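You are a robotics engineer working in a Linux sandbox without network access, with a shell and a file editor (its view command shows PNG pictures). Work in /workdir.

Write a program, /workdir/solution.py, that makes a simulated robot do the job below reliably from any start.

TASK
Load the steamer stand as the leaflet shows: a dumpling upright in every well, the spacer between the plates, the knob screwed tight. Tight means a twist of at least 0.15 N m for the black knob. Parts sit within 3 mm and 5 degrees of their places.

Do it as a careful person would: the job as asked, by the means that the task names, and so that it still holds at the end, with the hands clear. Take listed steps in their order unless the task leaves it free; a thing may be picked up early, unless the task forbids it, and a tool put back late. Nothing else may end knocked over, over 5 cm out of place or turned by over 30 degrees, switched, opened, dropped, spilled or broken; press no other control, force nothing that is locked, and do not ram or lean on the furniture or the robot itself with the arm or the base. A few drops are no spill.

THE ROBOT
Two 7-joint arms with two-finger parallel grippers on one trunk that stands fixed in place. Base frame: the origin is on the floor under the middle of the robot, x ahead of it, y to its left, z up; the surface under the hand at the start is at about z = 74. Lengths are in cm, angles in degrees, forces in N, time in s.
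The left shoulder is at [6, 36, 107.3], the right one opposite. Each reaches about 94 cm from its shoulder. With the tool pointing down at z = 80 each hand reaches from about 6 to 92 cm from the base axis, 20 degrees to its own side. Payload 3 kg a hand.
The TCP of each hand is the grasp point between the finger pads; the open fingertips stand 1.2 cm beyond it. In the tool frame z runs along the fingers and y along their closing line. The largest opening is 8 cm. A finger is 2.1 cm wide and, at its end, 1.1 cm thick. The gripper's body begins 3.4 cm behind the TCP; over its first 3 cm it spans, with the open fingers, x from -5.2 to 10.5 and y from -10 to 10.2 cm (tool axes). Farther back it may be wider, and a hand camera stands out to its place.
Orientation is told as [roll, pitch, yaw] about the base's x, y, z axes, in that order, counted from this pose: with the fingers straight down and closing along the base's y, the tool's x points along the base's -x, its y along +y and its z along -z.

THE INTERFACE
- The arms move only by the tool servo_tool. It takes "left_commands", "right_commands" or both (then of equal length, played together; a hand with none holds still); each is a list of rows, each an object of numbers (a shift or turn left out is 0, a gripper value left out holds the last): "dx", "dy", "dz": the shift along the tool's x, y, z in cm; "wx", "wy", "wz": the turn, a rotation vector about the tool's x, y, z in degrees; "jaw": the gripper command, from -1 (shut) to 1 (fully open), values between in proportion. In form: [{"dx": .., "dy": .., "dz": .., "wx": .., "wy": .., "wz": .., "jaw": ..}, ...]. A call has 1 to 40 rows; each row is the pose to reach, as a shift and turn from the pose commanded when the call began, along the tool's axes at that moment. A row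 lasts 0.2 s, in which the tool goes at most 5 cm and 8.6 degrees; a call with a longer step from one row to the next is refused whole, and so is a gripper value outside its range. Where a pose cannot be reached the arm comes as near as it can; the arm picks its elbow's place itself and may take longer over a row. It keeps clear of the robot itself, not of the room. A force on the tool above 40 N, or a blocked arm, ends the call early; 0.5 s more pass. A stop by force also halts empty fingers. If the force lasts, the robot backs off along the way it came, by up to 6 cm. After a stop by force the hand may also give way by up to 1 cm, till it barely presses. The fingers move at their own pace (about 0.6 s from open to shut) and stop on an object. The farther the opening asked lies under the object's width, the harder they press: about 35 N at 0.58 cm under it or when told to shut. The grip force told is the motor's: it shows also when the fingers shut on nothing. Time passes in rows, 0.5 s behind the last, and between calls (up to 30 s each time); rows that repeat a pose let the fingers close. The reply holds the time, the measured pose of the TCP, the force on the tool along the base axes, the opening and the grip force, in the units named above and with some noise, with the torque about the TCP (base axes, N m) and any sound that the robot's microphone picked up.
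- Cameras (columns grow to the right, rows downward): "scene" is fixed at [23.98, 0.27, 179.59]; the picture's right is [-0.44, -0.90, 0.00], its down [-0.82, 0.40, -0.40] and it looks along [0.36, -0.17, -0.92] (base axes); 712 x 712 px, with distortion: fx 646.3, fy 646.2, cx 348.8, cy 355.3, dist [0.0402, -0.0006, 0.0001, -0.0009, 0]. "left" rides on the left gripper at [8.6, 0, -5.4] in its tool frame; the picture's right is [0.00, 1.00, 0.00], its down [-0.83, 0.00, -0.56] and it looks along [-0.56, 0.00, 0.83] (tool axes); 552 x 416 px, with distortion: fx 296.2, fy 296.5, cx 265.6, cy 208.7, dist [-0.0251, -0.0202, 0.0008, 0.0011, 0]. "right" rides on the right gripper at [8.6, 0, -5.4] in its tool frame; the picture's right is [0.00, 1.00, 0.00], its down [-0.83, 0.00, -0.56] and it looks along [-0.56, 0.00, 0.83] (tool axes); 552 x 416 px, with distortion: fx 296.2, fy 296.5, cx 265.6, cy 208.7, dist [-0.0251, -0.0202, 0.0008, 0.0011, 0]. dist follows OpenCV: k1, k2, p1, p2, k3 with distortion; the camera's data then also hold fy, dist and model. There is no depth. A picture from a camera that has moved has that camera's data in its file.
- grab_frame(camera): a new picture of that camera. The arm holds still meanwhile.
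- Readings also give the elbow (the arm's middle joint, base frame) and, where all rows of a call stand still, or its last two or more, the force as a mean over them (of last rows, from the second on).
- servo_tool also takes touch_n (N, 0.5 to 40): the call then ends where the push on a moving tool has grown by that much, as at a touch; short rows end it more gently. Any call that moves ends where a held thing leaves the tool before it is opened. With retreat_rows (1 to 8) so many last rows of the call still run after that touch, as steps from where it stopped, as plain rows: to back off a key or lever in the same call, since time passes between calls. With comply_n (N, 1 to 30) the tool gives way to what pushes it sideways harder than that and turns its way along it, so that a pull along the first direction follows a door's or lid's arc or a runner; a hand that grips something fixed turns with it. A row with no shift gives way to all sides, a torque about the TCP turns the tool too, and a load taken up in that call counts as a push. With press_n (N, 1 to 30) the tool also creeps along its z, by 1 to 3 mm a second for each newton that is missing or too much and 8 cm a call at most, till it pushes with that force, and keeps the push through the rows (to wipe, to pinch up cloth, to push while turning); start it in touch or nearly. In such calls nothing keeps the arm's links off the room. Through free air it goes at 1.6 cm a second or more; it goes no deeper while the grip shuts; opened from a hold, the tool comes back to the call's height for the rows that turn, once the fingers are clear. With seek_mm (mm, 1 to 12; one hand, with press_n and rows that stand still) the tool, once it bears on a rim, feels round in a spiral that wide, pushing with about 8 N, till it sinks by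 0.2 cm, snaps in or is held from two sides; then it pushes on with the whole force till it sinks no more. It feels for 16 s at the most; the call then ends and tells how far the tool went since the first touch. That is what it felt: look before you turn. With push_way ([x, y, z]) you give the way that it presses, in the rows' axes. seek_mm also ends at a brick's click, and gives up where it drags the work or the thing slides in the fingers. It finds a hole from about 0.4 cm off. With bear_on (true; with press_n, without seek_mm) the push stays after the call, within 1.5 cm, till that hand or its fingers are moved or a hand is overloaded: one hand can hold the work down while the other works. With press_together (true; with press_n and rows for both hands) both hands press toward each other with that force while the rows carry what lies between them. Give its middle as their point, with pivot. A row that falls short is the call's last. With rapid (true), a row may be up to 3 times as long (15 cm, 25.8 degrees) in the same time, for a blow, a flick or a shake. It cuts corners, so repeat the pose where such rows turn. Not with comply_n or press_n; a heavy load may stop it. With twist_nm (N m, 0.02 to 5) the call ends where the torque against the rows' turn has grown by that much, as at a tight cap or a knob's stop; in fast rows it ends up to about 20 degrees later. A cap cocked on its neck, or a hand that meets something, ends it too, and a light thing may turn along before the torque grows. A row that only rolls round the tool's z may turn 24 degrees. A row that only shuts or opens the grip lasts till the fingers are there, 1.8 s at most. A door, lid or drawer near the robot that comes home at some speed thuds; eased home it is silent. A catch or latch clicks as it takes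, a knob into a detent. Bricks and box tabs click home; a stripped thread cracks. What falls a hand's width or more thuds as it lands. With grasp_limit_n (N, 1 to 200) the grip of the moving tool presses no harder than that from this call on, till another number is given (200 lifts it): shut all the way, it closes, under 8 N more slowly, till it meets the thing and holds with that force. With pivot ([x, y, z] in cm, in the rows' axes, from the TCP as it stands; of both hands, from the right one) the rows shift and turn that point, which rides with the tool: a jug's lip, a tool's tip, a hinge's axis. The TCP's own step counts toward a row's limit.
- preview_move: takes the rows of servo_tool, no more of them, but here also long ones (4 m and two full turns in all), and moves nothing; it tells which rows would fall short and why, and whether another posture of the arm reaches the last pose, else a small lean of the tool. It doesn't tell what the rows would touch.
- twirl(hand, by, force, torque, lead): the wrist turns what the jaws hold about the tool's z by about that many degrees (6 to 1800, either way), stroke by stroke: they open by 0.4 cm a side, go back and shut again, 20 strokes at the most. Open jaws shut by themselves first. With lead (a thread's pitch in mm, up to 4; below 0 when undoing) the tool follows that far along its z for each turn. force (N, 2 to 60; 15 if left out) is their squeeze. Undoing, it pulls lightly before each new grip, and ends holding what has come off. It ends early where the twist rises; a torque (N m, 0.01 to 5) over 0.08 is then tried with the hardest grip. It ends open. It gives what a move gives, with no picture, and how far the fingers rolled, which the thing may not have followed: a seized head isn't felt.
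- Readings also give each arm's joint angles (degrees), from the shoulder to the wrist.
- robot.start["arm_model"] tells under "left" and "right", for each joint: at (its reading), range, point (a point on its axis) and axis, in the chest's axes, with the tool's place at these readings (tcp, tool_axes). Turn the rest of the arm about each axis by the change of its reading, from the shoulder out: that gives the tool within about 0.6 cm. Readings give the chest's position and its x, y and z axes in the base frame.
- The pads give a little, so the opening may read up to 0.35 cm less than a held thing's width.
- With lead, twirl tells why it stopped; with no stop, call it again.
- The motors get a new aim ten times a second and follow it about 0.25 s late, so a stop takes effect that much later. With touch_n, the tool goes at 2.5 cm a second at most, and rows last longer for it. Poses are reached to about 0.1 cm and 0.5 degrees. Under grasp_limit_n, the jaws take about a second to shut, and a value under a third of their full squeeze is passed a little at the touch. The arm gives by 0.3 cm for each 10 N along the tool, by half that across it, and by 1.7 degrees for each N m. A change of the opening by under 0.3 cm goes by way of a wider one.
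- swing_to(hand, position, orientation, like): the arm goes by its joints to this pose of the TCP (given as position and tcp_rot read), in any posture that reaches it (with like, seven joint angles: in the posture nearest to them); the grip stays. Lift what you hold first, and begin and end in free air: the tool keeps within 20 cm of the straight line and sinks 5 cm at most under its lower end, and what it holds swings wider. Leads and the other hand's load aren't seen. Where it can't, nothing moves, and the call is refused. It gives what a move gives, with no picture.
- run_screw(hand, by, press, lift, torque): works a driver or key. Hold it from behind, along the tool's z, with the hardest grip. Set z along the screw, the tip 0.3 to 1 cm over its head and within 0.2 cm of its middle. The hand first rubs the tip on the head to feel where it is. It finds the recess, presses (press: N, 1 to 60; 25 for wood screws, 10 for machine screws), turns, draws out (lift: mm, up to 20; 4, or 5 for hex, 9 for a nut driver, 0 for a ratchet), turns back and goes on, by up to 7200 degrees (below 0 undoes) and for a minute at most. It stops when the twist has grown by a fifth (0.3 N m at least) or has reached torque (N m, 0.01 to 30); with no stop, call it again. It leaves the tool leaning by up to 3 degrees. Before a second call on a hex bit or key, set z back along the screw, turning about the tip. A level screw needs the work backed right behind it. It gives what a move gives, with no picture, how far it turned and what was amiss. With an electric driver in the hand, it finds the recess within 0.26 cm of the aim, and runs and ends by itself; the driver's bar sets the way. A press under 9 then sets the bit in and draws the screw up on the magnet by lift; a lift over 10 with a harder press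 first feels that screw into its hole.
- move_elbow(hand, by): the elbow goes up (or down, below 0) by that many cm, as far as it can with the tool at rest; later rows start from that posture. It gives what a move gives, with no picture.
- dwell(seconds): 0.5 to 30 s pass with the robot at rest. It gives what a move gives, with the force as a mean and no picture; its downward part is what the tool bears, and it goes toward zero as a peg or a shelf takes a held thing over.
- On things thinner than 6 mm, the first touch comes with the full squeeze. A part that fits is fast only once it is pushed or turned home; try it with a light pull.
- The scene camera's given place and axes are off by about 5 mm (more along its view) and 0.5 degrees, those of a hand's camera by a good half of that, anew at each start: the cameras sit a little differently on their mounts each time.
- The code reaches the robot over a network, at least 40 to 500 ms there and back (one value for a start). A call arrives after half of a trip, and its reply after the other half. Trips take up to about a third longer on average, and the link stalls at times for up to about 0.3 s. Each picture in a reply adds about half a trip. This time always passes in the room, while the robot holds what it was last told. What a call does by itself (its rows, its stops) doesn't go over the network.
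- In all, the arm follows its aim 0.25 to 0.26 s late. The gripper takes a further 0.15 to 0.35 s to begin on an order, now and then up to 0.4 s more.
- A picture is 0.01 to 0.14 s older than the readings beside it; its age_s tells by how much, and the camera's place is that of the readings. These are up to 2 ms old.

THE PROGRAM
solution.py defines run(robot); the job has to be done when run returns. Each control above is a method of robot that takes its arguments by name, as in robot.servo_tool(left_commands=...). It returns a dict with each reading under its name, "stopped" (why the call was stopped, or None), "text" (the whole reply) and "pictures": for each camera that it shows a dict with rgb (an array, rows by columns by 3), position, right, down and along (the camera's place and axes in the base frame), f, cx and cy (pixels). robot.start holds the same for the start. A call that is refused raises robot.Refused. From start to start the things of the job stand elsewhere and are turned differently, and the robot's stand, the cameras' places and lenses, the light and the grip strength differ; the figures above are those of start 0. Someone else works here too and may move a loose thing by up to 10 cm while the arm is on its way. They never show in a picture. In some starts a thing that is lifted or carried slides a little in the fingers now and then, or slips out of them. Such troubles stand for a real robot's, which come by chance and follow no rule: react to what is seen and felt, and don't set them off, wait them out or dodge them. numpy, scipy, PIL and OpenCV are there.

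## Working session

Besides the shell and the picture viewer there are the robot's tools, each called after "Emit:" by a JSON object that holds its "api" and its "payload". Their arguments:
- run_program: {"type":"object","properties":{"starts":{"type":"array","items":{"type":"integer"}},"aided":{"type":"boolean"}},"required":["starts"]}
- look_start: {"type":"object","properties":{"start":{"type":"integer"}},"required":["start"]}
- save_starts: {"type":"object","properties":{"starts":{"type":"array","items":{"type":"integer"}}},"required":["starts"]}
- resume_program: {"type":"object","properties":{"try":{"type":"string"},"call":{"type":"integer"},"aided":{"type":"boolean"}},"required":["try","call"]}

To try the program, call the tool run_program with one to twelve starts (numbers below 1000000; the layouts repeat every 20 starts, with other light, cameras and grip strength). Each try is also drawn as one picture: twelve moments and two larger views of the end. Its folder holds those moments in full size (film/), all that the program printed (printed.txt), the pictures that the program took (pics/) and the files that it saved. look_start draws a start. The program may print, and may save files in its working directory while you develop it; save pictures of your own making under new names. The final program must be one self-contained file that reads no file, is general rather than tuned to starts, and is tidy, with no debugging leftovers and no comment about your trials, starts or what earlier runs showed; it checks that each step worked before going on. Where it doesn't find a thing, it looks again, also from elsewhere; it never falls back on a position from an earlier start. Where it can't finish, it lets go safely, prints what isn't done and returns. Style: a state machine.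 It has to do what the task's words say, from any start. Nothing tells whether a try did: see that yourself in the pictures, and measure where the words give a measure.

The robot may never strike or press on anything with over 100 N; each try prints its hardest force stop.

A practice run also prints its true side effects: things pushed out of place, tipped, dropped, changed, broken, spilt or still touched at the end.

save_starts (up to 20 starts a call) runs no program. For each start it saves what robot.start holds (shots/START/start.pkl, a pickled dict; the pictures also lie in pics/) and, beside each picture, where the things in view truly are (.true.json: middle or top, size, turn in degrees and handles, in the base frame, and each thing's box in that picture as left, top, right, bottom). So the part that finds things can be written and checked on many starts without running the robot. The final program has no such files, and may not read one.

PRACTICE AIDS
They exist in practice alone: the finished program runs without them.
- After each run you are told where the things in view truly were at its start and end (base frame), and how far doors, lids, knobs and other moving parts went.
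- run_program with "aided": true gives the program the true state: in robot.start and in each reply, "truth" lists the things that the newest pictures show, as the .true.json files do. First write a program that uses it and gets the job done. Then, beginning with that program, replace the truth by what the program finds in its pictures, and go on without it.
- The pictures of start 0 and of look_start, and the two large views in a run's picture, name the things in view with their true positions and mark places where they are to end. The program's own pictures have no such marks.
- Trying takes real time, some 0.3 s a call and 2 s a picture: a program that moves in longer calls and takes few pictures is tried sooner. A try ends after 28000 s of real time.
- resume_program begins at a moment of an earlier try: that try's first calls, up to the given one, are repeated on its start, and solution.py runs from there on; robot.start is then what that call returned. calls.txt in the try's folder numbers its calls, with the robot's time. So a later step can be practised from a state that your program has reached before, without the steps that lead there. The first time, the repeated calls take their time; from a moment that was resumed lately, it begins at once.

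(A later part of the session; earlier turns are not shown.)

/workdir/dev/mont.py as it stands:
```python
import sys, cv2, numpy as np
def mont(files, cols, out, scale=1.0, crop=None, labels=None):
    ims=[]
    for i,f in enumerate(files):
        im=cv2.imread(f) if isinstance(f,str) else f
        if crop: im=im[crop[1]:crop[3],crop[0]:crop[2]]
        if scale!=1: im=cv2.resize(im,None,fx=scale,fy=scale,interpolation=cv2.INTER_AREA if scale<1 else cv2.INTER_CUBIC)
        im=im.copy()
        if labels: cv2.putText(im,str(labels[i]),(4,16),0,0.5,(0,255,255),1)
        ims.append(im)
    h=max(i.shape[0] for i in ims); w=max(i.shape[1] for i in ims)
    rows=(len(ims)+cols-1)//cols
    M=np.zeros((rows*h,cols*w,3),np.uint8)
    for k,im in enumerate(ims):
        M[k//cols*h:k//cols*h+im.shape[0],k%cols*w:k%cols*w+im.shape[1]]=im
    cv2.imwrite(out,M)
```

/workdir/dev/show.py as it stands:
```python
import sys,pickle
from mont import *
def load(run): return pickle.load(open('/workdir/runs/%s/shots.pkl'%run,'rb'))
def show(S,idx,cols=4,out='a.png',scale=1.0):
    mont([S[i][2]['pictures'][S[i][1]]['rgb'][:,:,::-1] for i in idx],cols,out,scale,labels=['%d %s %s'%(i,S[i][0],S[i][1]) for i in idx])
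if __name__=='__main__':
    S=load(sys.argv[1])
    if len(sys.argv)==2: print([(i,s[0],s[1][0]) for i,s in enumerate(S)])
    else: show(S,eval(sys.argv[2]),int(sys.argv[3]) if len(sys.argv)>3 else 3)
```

Emit:
{"api": "run_program", "payload": {"starts": [44,58,47,56,59,49,40,54], "aided": true}}

```text
start 44: the program ran to its end; ended at 515 s after 269 calls; force stops 0; side effects: none; picture: runs/037_start44/film.png
truly, at the start (base frame, cm): steamer stand middle [71.7, 1.9, 81.4], turned -90.0 degrees; steamer plate middle [85.1, 18.9, 76.8], turned -90.0 degrees; rice dumpling middle [65.7, -14.2, 76.9], turned -90.0 degrees; rice dumpling middle [65.4, -25.6, 76.9], turned 130.0 degrees; rice dumpling middle [65.8, -33.2, 76.9], turned -16.0 degrees; steamer plate middle [68.6, 28.9, 76.8], turned -90.0 degrees; rice dumpling middle [75.7, -14.1, 76.9], turned -90.0 degrees; rice dumpling middle [75.8, -23.6, 76.9], turned -53.0 degrees; rice dumpling middle [75.8, -33.1, 76.9], turned -16.0 degrees; brass spacer middle [87.7, -14.1, 76.1], turned -90.0 degrees; black knob middle [86.3, 34.1, 76.4], turned -111.0 degrees; brown board middle [76.7, 1.9, 74.5], turned -90.0 degrees
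truly, at the end (base frame, cm): steamer stand middle [71.5, 2.0, 81.4], turned -90.0 degrees; steamer plate middle [71.5, 2.0, 84.8], turned 178.0 degrees; rice dumpling middle [67.5, -0.2, 79.5], turned 61.0 degrees; rice dumpling middle [65.4, -25.6, 76.9], turned 130.0 degrees; rice dumpling middle [65.8, -33.2, 76.9], turned -16.0 degrees; steamer plate middle [71.5, 2.0, 79.0], turned -121.0 degrees; rice dumpling middle [71.6, 6.6, 79.5], turned 106.0 degrees; rice dumpling middle [75.5, -0.3, 79.5], turned -56.0 degrees; rice dumpling middle [75.8, -33.1, 76.9], turned -16.0 degrees; black knob middle [86.3, 34.1, 76.4], turned -111.0 degrees; orange t-shirt middle [68.9, 61.2, 77.8]; blue plastic basin middle [79.5, 60.7, 76.5], turned -90.0 degrees
spacer: no hand can get at the spacer

start 58: the program ran to its end; ended at 533 s after 251 calls; force stops 0; side effects: none; picture: runs/037_start58/film.png
truly, at the start (base frame, cm): steamer stand middle [61.0, -3.0, 81.4], turned -90.0 degrees; steamer plate middle [74.5, 14.0, 76.8], turned -90.0 degrees; rice dumpling middle [55.6, -19.9, 76.9], turned 44.0 degrees; rice dumpling middle [55.0, -28.5, 76.9], turned -53.0 degrees; rice dumpling middle [55.0, -38.0, 76.9], turned -16.0 degrees; steamer plate middle [58.0, 24.0, 76.8], turned -90.0 degrees; rice dumpling middle [65.0, -19.0, 76.9], turned -90.0 degrees; rice dumpling middle [65.0, -28.5, 76.9], turned -53.0 degrees; rice dumpling middle [65.1, -35.8, 76.9], turned -56.0 degrees; brass spacer middle [75.2, -18.7, 76.1], turned 10.0 degrees; black knob middle [75.8, 28.9, 76.4], turned -2.0 degrees; brown board middle [66.0, -3.0, 74.5], turned -90.0 degrees
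truly, at the end (base frame, cm): steamer stand middle [61.0, -2.9, 81.4], turned -90.0 degrees; steamer plate middle [60.9, -3.0, 84.8], turned -59.0 degrees; rice dumpling middle [57.2, -5.3, 79.5], turned -152.0 degrees; rice dumpling middle [55.0, -28.5, 76.9], turned -53.0 degrees; rice dumpling middle [55.0, -38.0, 76.9], turned -16.0 degrees; steamer plate middle [61.0, -3.0, 79.0], turned 1.0 degrees; rice dumpling middle [61.0, 1.6, 79.5], turned -33.0 degrees; rice dumpling middle [65.0, -5.1, 79.5], turned -82.0 degrees; rice dumpling middle [65.1, -35.8, 76.9], turned -56.0 degrees; black knob middle [75.8, 28.9, 76.4], turned -2.0 degrees; blue plastic basin middle [69.5, 55.7, 76.5], turned -90.0 degrees; checked towel middle [79.3, 56.5, 76.9]

start 47: the program ran to its end; ended at 571 s after 267 calls; force stops 0; side effects: none; picture: runs/037_start47/film.png
truly, at the start (base frame, cm): steamer stand middle [62.9, 5.0, 81.4], turned -118.0 degrees; steamer plate middle [74.5, 24.0, 76.8], turned -90.0 degrees; rice dumpling middle [55.0, -9.0, 76.9], turned -90.0 degrees; rice dumpling middle [55.0, -18.5, 76.9], turned -53.0 degrees; rice dumpling middle [55.3, -26.5, 76.9], turned 151.0 degrees; steamer plate middle [58.0, 34.0, 76.8], turned -90.0 degrees; rice dumpling middle [65.0, -9.0, 76.9], turned -90.0 degrees; rice dumpling middle [65.0, -18.5, 76.9], turned -53.0 degrees; rice dumpling middle [66.1, -27.1, 76.9], turned 82.0 degrees; brass spacer middle [77.0, -9.0, 76.1], turned -90.0 degrees; black knob middle [77.0, 42.0, 76.4], turned -90.0 degrees; brown board middle [66.0, 7.0, 74.5], turned -90.0 degrees
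truly, at the end (base frame, cm): steamer stand middle [64.8, 7.1, 81.4], turned -118.0 degrees; steamer plate middle [64.9, 7.1, 84.8], turned -175.0 degrees; rice dumpling middle [61.2, 4.4, 79.5], turned 38.0 degrees; rice dumpling middle [55.0, -18.5, 76.9], turned -53.0 degrees; rice dumpling middle [55.3, -26.5, 76.9], turned 151.0 degrees; steamer plate middle [64.9, 7.1, 79.0], turned 6.0 degrees; rice dumpling middle [64.4, 11.6, 79.5], turned -30.0 degrees; rice dumpling middle [69.1, 5.3, 79.5], turned -127.0 degrees; rice dumpling middle [66.1, -27.1, 76.9], turned 82.0 degrees; black knob middle [77.0, 42.0, 76.4], turned -90.0 degrees
_dumplings: the dumpling has moved

start 56: the program ran to its end; ended at 551 s after 260 calls; force stops 0; side effects: none; picture: runs/037_start56/film.png
truly, at the start (base frame, cm): steamer stand middle [61.0, 7.0, 81.4], turned -90.0 degrees; steamer plate middle [74.5, 24.0, 76.8], turned -90.0 degrees; rice dumpling middle [55.0, -9.0, 76.9], turned -90.0 degrees; rice dumpling middle [55.0, -18.5, 76.9], turned -53.0 degrees; rice dumpling middle [54.8, -25.8, 76.9], turned 146.0 degrees; steamer plate middle [58.0, 34.0, 76.8], turned -90.0 degrees; rice dumpling middle [65.0, -9.0, 76.9], turned -90.0 degrees; rice dumpling middle [65.0, -18.5, 76.9], turned -53.0 degrees; rice dumpling middle [65.0, -28.0, 76.9], turned -16.0 degrees; brass spacer middle [76.1, -8.5, 76.1], turned 13.0 degrees; black knob middle [77.7, 35.9, 76.4], turned -65.0 degrees; brown board middle [66.0, 7.0, 74.5], turned -90.0 degrees
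truly, at the end (base frame, cm): steamer stand middle [67.2, 4.4, 81.4], turned -92.0 degrees; steamer plate middle [67.1, 4.4, 84.8], turned -177.0 degrees; rice dumpling middle [63.4, 1.8, 79.5], turned 34.0 degrees; rice dumpling middle [55.0, -18.5, 76.9], turned -53.0 degrees; rice dumpling middle [54.8, -25.8, 76.9], turned 146.0 degrees; steamer plate middle [67.2, 4.4, 79.0], turned 3.0 degrees; rice dumpling middle [66.9, 9.0, 79.5], turned -38.0 degrees; rice dumpling middle [71.4, 2.4, 79.5], turned -119.0 degrees; rice dumpling middle [65.0, -28.0, 76.9], turned -16.0 degrees; black knob middle [77.7, 35.9, 76.4], turned -65.0 degrees; orange t-shirt middle [58.8, 66.2, 77.8]; blue plastic basin middle [69.5, 65.7, 76.5], turned -90.0 degrees
calibrate: the stand has moved

start 59: the program ran to its end; ended at 419 s after 232 calls; force stops 0; side effects: none; picture: runs/037_start59/film.png
truly, at the start (base frame, cm): steamer stand middle [61.0, 7.0, 81.4], turned -90.0 degrees; steamer plate middle [74.5, 24.0, 76.8], turned -90.0 degrees; rice dumpling middle [55.0, -9.0, 76.9], turned -90.0 degrees; rice dumpling middle [55.0, -18.5, 76.9], turned -53.0 degrees; rice dumpling middle [55.0, -28.0, 76.9], turned -16.0 degrees; steamer plate middle [58.0, 34.0, 76.8], turned -90.0 degrees; rice dumpling middle [65.0, -9.0, 76.9], turned -90.0 degrees; rice dumpling middle [65.0, -18.5, 76.9], turned -53.0 degrees; rice dumpling middle [64.2, -26.1, 76.9], turned -139.0 degrees; brass spacer middle [75.0, -7.7, 76.1], turned -75.0 degrees; black knob middle [77.0, 42.0, 76.4], turned -90.0 degrees; brown board middle [66.0, 7.0, 74.5], turned -90.0 degrees
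truly, at the end (base frame, cm): steamer stand middle [69.4, 4.5, 81.4], turned -90.0 degrees; steamer plate middle [69.4, 4.6, 84.8], turned -176.0 degrees; rice dumpling middle [65.5, 2.0, 79.5], turned 34.0 degrees; rice dumpling middle [55.0, -18.5, 76.9], turned -53.0 degrees; rice dumpling middle [55.0, -28.0, 76.9], turned -16.0 degrees; steamer plate middle [69.4, 4.6, 79.0], turned 4.0 degrees; rice dumpling middle [69.1, 9.1, 79.5], turned -39.0 degrees; rice dumpling middle [73.5, 2.6, 79.5], turned -130.0 degrees; rice dumpling middle [64.2, -26.1, 76.9], turned -139.0 degrees; blue plastic basin middle [69.5, 65.7, 76.5], turned -90.0 degrees
calibrate: the stand has moved

start 49: the program ran to its end; ended at 432 s after 209 calls; force stops 0; side effects: none; picture: runs/037_start49/film.png
truly, at the start (base frame, cm): steamer stand middle [61.0, 12.0, 81.4], turned -90.0 degrees; steamer plate middle [74.5, 29.0, 76.8], turned -90.0 degrees; rice dumpling middle [55.0, -4.0, 76.9], turned -90.0 degrees; rice dumpling middle [55.0, -13.5, 76.9], turned -53.0 degrees; rice dumpling middle [57.0, -24.7, 76.9], turned 108.0 degrees; steamer plate middle [58.0, 39.0, 76.8], turned -90.0 degrees; rice dumpling middle [65.0, -4.0, 76.9], turned -90.0 degrees; rice dumpling middle [65.0, -13.5, 76.9], turned -53.0 degrees; rice dumpling middle [65.0, -23.0, 76.9], turned -16.0 degrees; brass spacer middle [77.0, -4.0, 76.1], turned -90.0 degrees; black knob middle [78.6, 41.2, 76.4], turned 174.0 degrees; brown board middle [66.0, 12.0, 74.5], turned -90.0 degrees
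truly, at the end (base frame, cm): steamer stand middle [61.2, 12.1, 81.4], turned -90.0 degrees; steamer plate middle [61.2, 12.1, 84.8], turned -47.0 degrees; rice dumpling middle [57.9, 9.0, 79.5], turned 78.0 degrees; rice dumpling middle [55.0, -13.5, 76.9], turned -53.0 degrees; rice dumpling middle [57.0, -24.7, 76.9], turned 108.0 degrees; steamer plate middle [61.2, 12.1, 79.0], turned 12.0 degrees; rice dumpling middle [60.2, 16.6, 79.5], turned 36.0 degrees; rice dumpling middle [65.7, 10.8, 79.5], turned -106.0 degrees; rice dumpling middle [65.0, -23.0, 76.9], turned -16.0 degrees; black knob middle [78.6, 41.2, 76.4], turned 174.0 degrees; blue plastic basin middle [69.5, 70.7, 76.5], turned -90.0 degrees

start 40: the program ran to its end; ended at 506 s after 255 calls; force stops 0; side effects: none; picture: runs/037_start40/film.png
truly, at the start (base frame, cm): steamer stand middle [55.5, -8.6, 81.4], turned -89.0 degrees; steamer plate middle [68.8, 8.6, 76.8], turned -89.0 degrees; rice dumpling middle [48.2, -25.3, 76.9], turned -134.0 degrees; rice dumpling middle [49.9, -34.2, 76.9], turned -52.0 degrees; rice dumpling middle [50.3, -45.1, 76.9], turned 175.0 degrees; steamer plate middle [52.2, 18.3, 76.8], turned -89.0 degrees; rice dumpling middle [59.8, -24.6, 76.9], turned -89.0 degrees; rice dumpling middle [61.8, -35.9, 76.9], turned -5.0 degrees; rice dumpling middle [60.0, -43.6, 76.9], turned -15.0 degrees; brass spacer middle [71.8, -24.4, 76.1], turned -89.0 degrees; black knob middle [71.1, 26.6, 76.4], turned -89.0 degrees; brown board middle [60.5, -8.6, 74.5], turned -89.0 degrees
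truly, at the end (base frame, cm): steamer stand middle [61.5, -10.7, 81.4], turned -91.0 degrees; steamer plate middle [61.5, -10.8, 84.8], turned -65.0 degrees; rice dumpling middle [57.4, -12.7, 79.5], turned -3.0 degrees; rice dumpling middle [49.9, -34.2, 76.9], turned -52.0 degrees; rice dumpling middle [50.3, -45.1, 76.9], turned 175.0 degrees; steamer plate middle [61.5, -10.7, 79.0], turned -5.0 degrees; rice dumpling middle [61.9, -6.2, 79.5], turned -92.0 degrees; rice dumpling middle [65.3, -13.4, 79.5], turned -35.0 degrees; rice dumpling middle [60.0, -43.6, 76.9], turned -15.0 degrees; black knob middle [71.1, 26.6, 76.4], turned -89.0 degrees; orange t-shirt middle [53.9, 51.2, 77.8]; blue plastic basin middle [64.5, 50.7, 76.5], turned -90.0 degrees; checked towel middle [74.3, 51.5, 76.9]
calibrate: the stand has moved

start 54: the program ran to its end; ended at 415 s after 225 calls; force stops 0; side effects: none; picture: runs/037_start54/film.png
truly, at the start (base frame, cm): steamer stand middle [55.1, 11.9, 81.4], turned -90.0 degrees; steamer plate middle [68.6, 28.9, 76.8], turned -90.0 degrees; rice dumpling middle [49.2, -4.1, 76.9], turned -90.0 degrees; rice dumpling middle [49.2, -13.6, 76.9], turned -53.0 degrees; rice dumpling middle [48.0, -20.9, 76.9], turned -88.0 degrees; steamer plate middle [51.2, 37.3, 76.8], turned 90.0 degrees; rice dumpling middle [58.0, -2.5, 76.9], turned 69.0 degrees; rice dumpling middle [57.7, -15.3, 76.9], turned 29.0 degrees; rice dumpling middle [57.3, -21.9, 76.9], turned 121.0 degrees; brass spacer middle [71.2, -4.1, 76.1], turned -90.0 degrees; black knob middle [71.1, 46.9, 76.4], turned -90.0 degrees; brown board middle [60.1, 11.9, 74.5], turned -90.0 degrees; steamer stand leaflet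 middle [93.8, -8.8, 87.3], turned -90.0 degrees
truly, at the end (base frame, cm): steamer stand middle [55.2, 11.9, 81.4], turned -90.0 degrees; steamer plate middle [55.2, 11.9, 84.8], turned -46.0 degrees; rice dumpling middle [52.0, 8.6, 79.5], turned 78.0 degrees; rice dumpling middle [59.6, 10.7, 79.5], turned -129.0 degrees; rice dumpling middle [48.0, -20.9, 76.9], turned -88.0 degrees; steamer plate middle [55.2, 11.9, 79.0], turned 134.0 degrees; rice dumpling middle [54.2, 16.2, 79.5], turned 124.0 degrees; rice dumpling middle [57.7, -15.3, 76.9], turned 29.0 degrees; rice dumpling middle [57.3, -21.9, 76.9], turned 121.0 degrees; black knob middle [71.1, 46.9, 76.4], turned -90.0 degrees; orange t-shirt middle [53.8, 71.2, 77.8]; blue plastic basin middle [64.5, 70.7, 76.5], turned -90.0 degrees
```

```bash
cd /workdir/runs; for r in 037_*; do echo "$r: $(grep -h -E "WRONG|COVERED|Traceback" $r/log.txt | sed -E 's/^ *[0-9.]+ +//; s/COVERED //; s/(WRONG -?[0-9]+\.[0-9]).*/\1/' | tr '\n' '|') seeks $(grep -c thread/seek $r/log.txt) pushes $(grep -c 'thread/slide' $r/log.txt)"; done; grep -h "thread/slide\|thread/seek" 037_*/log.txt | sed 's/ J \[[^]]*\] E[0-9]*//' | cut -c1-230; grep -h "MEAS sight_lower" 037_*/log.txt | grep -o "score [0-9.]*" | sort | head -3; cd ../dev; python - <<'E'
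from show import *
ims=[]
for run in ('037_start44','037_start49','037_start40'):
    S=load(run); idx=[i for i,s in enumerate(S) if 'sight_lower' in s[0]][-2:]
    ims+=[S[i][2]['pictures'][S[i][1]]['rgb'][:,:,::-1] for i in idx]
mont(ims,3,'a.png',0.9,labels=['44 r','44 l','49 r','49 l','40','40'])
E
```

```text
037_start40: WRONG -5.8|yaw 85.5 score 0.95 ERR 0.5|yaw 85.4 score 0.96 ERR 0.4|yaw 85.6 score 0.69 ERR 0.6| seeks 0 pushes 1
037_start44: WRONG -7.8|yaw 88.1 score 0.95 ERR -0.9|yaw 89.4 score 0.93 ERR 0.4|yaw 89.8 score 0.84 ERR 0.8| seeks 0 pushes 1
037_start47: WRONG 9.1|yaw 95.0 score 0.79 ERR -1.0|yaw 96.3 score 0.80 ERR 0.3|yaw 96.2 score 0.91 ERR 0.2| seeks 0 pushes 1
037_start49: WRONG 0.6|yaw 102.8 score 0.84 ERR 0.8|yaw 100.8 score 0.84 ERR -1.2| seeks 0 pushes 0
037_start54: WRONG 4.0|yaw 104.5 score 0.87 ERR 0.5|yaw 104.3 score 0.80 ERR 0.3|yaw 103.5 score 0.80 ERR -0.5| seeks 0 pushes 0
037_start56: WRONG -3.9|yaw 92.6 score 0.87 ERR -0.4|yaw 92.3 score 0.84 ERR -0.7|yaw 93.8 score 0.91 ERR 0.8| seeks 0 pushes 1
037_start58: WRONG 3.5|yaw 91.0 score 0.89 ERR 0.0|yaw 92.3 score 0.86 ERR 1.3|yaw 89.7 score 0.87 ERR -1.3| seeks 0 pushes 0
037_start59: WRONG 0.4|yaw 93.5 score 0.92 ERR -0.5|yaw 93.7 score 0.95 ERR -0.3| seeks 0 pushes 0
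 434.5 l upper_plate/mount_plate/thread/slide [61.39, -10.75, 88.5] [0.4, -0.3, 3.3] F [-0.9, 0.2, -1.3] Tz 0.03 op 1.86 ff 29.8 HELD [-0.11  0.04  1.1 ] tilt 0 yaw -73 
 447.7 l upper_plate/mount_plate/thread/slide [71.56, 1.93, 88.68] [0.1, -19.5, -111.6] F [1.1, 0.2, -0.1] Tz 0.01 op 1.88 ff 23.2 HELD [0.45 0.05 1.31] tilt 1 yaw -77 
 430.7 r spacer/thread/slide [64.83, 7.06, 88.01] [-0.1, -8.1, 56.1] F [-0.2, -1.1, 2.0] Tz -0.01 op 2.07 ff 11.9 HELD [ 0.25 -0.01  1.29] tilt 5 yaw -144 
 405.3 r spacer/thread/slide [66.93, 4.31, 87.75] [-0.2, -0.2, 23.7] F [-0.8, -0.1, -0.2] Tz -0.02 op 2.15 ff 9.4 HELD [-0.19  0.02  1.15] tilt 1 yaw 21 
score 0.87
score 0.92
score 0.92
```

View /workdir/dev/a.png

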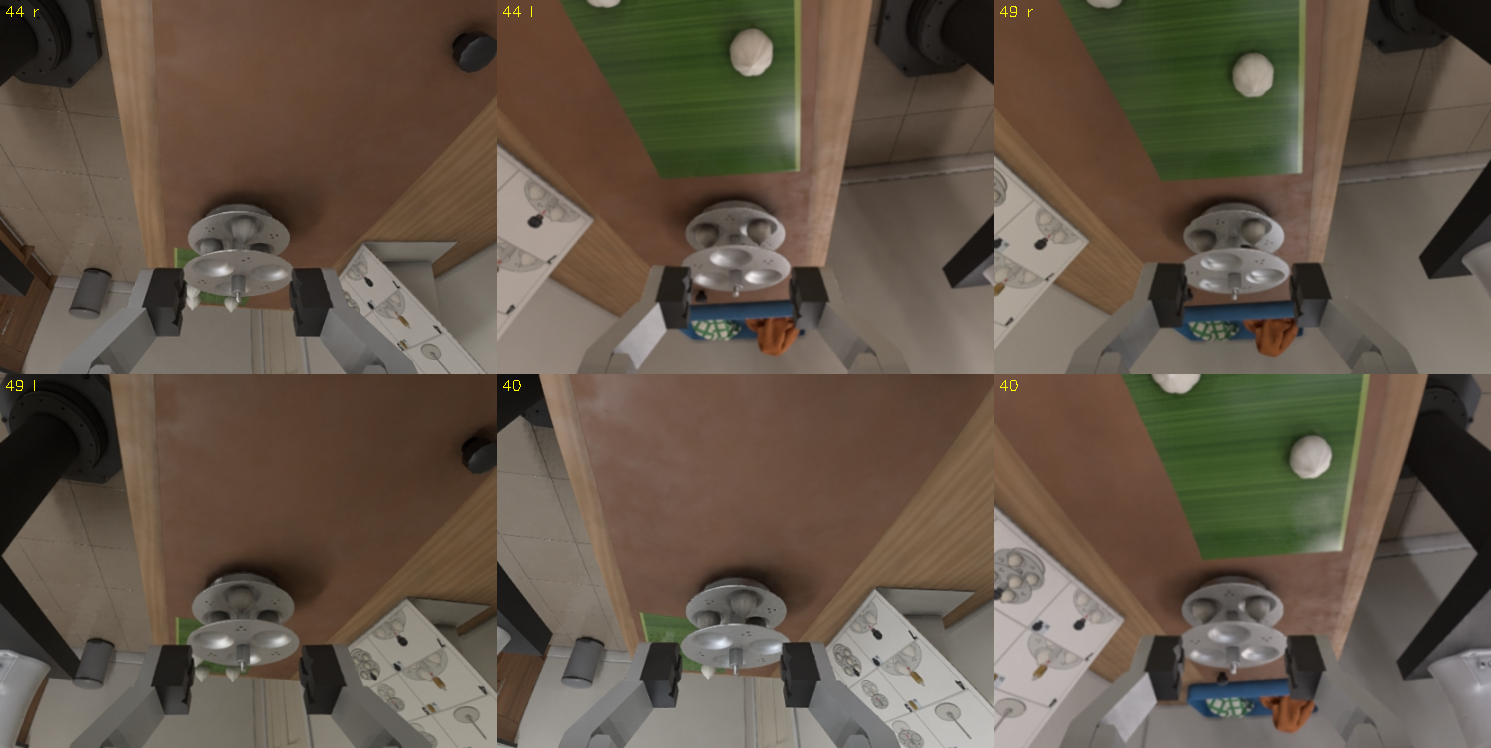

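```bash
cd /workdir/src; ls; cat build.sh; ./build.sh final; cd ..; wc solution.py; awk 'length>120' solution.py | wc -l; python -m pyflakes solution.py; ls; ls runs | tail -5
```

```text
build.sh
harness.py
p1_model.py
p2_vision.py
p3_arm.py
p4_job.py
sol.py
vis0.py
x_drop.py
x_near.py
x_slip.py
x_stack.py
x_stack_lo.py
x_stack_up.py
x_stagger.py
x_survey.py
#!/bin/bash
# usage: build.sh [final | extra harness files...]
cd /workdir/src
cat p1_model.py p2_vision.py p3_arm.py p4_job.py > sol.py
if [ "$1" = final ]; then cp sol.py ../solution.py; else cat sol.py harness.py "$@" > ../solution.py; fi
python -m pyflakes sol.py 2>/dev/null; python -c "import sol"
 1459  8724 72886 solution.py
0
dev
pics
runs
shots
solution.py
src
src_023
src_027
src_029
src_032
src_035
src_036
start0
037_start49
037_start54
037_start56
037_start58
037_start59
python3.13: No module named pyflakes
```

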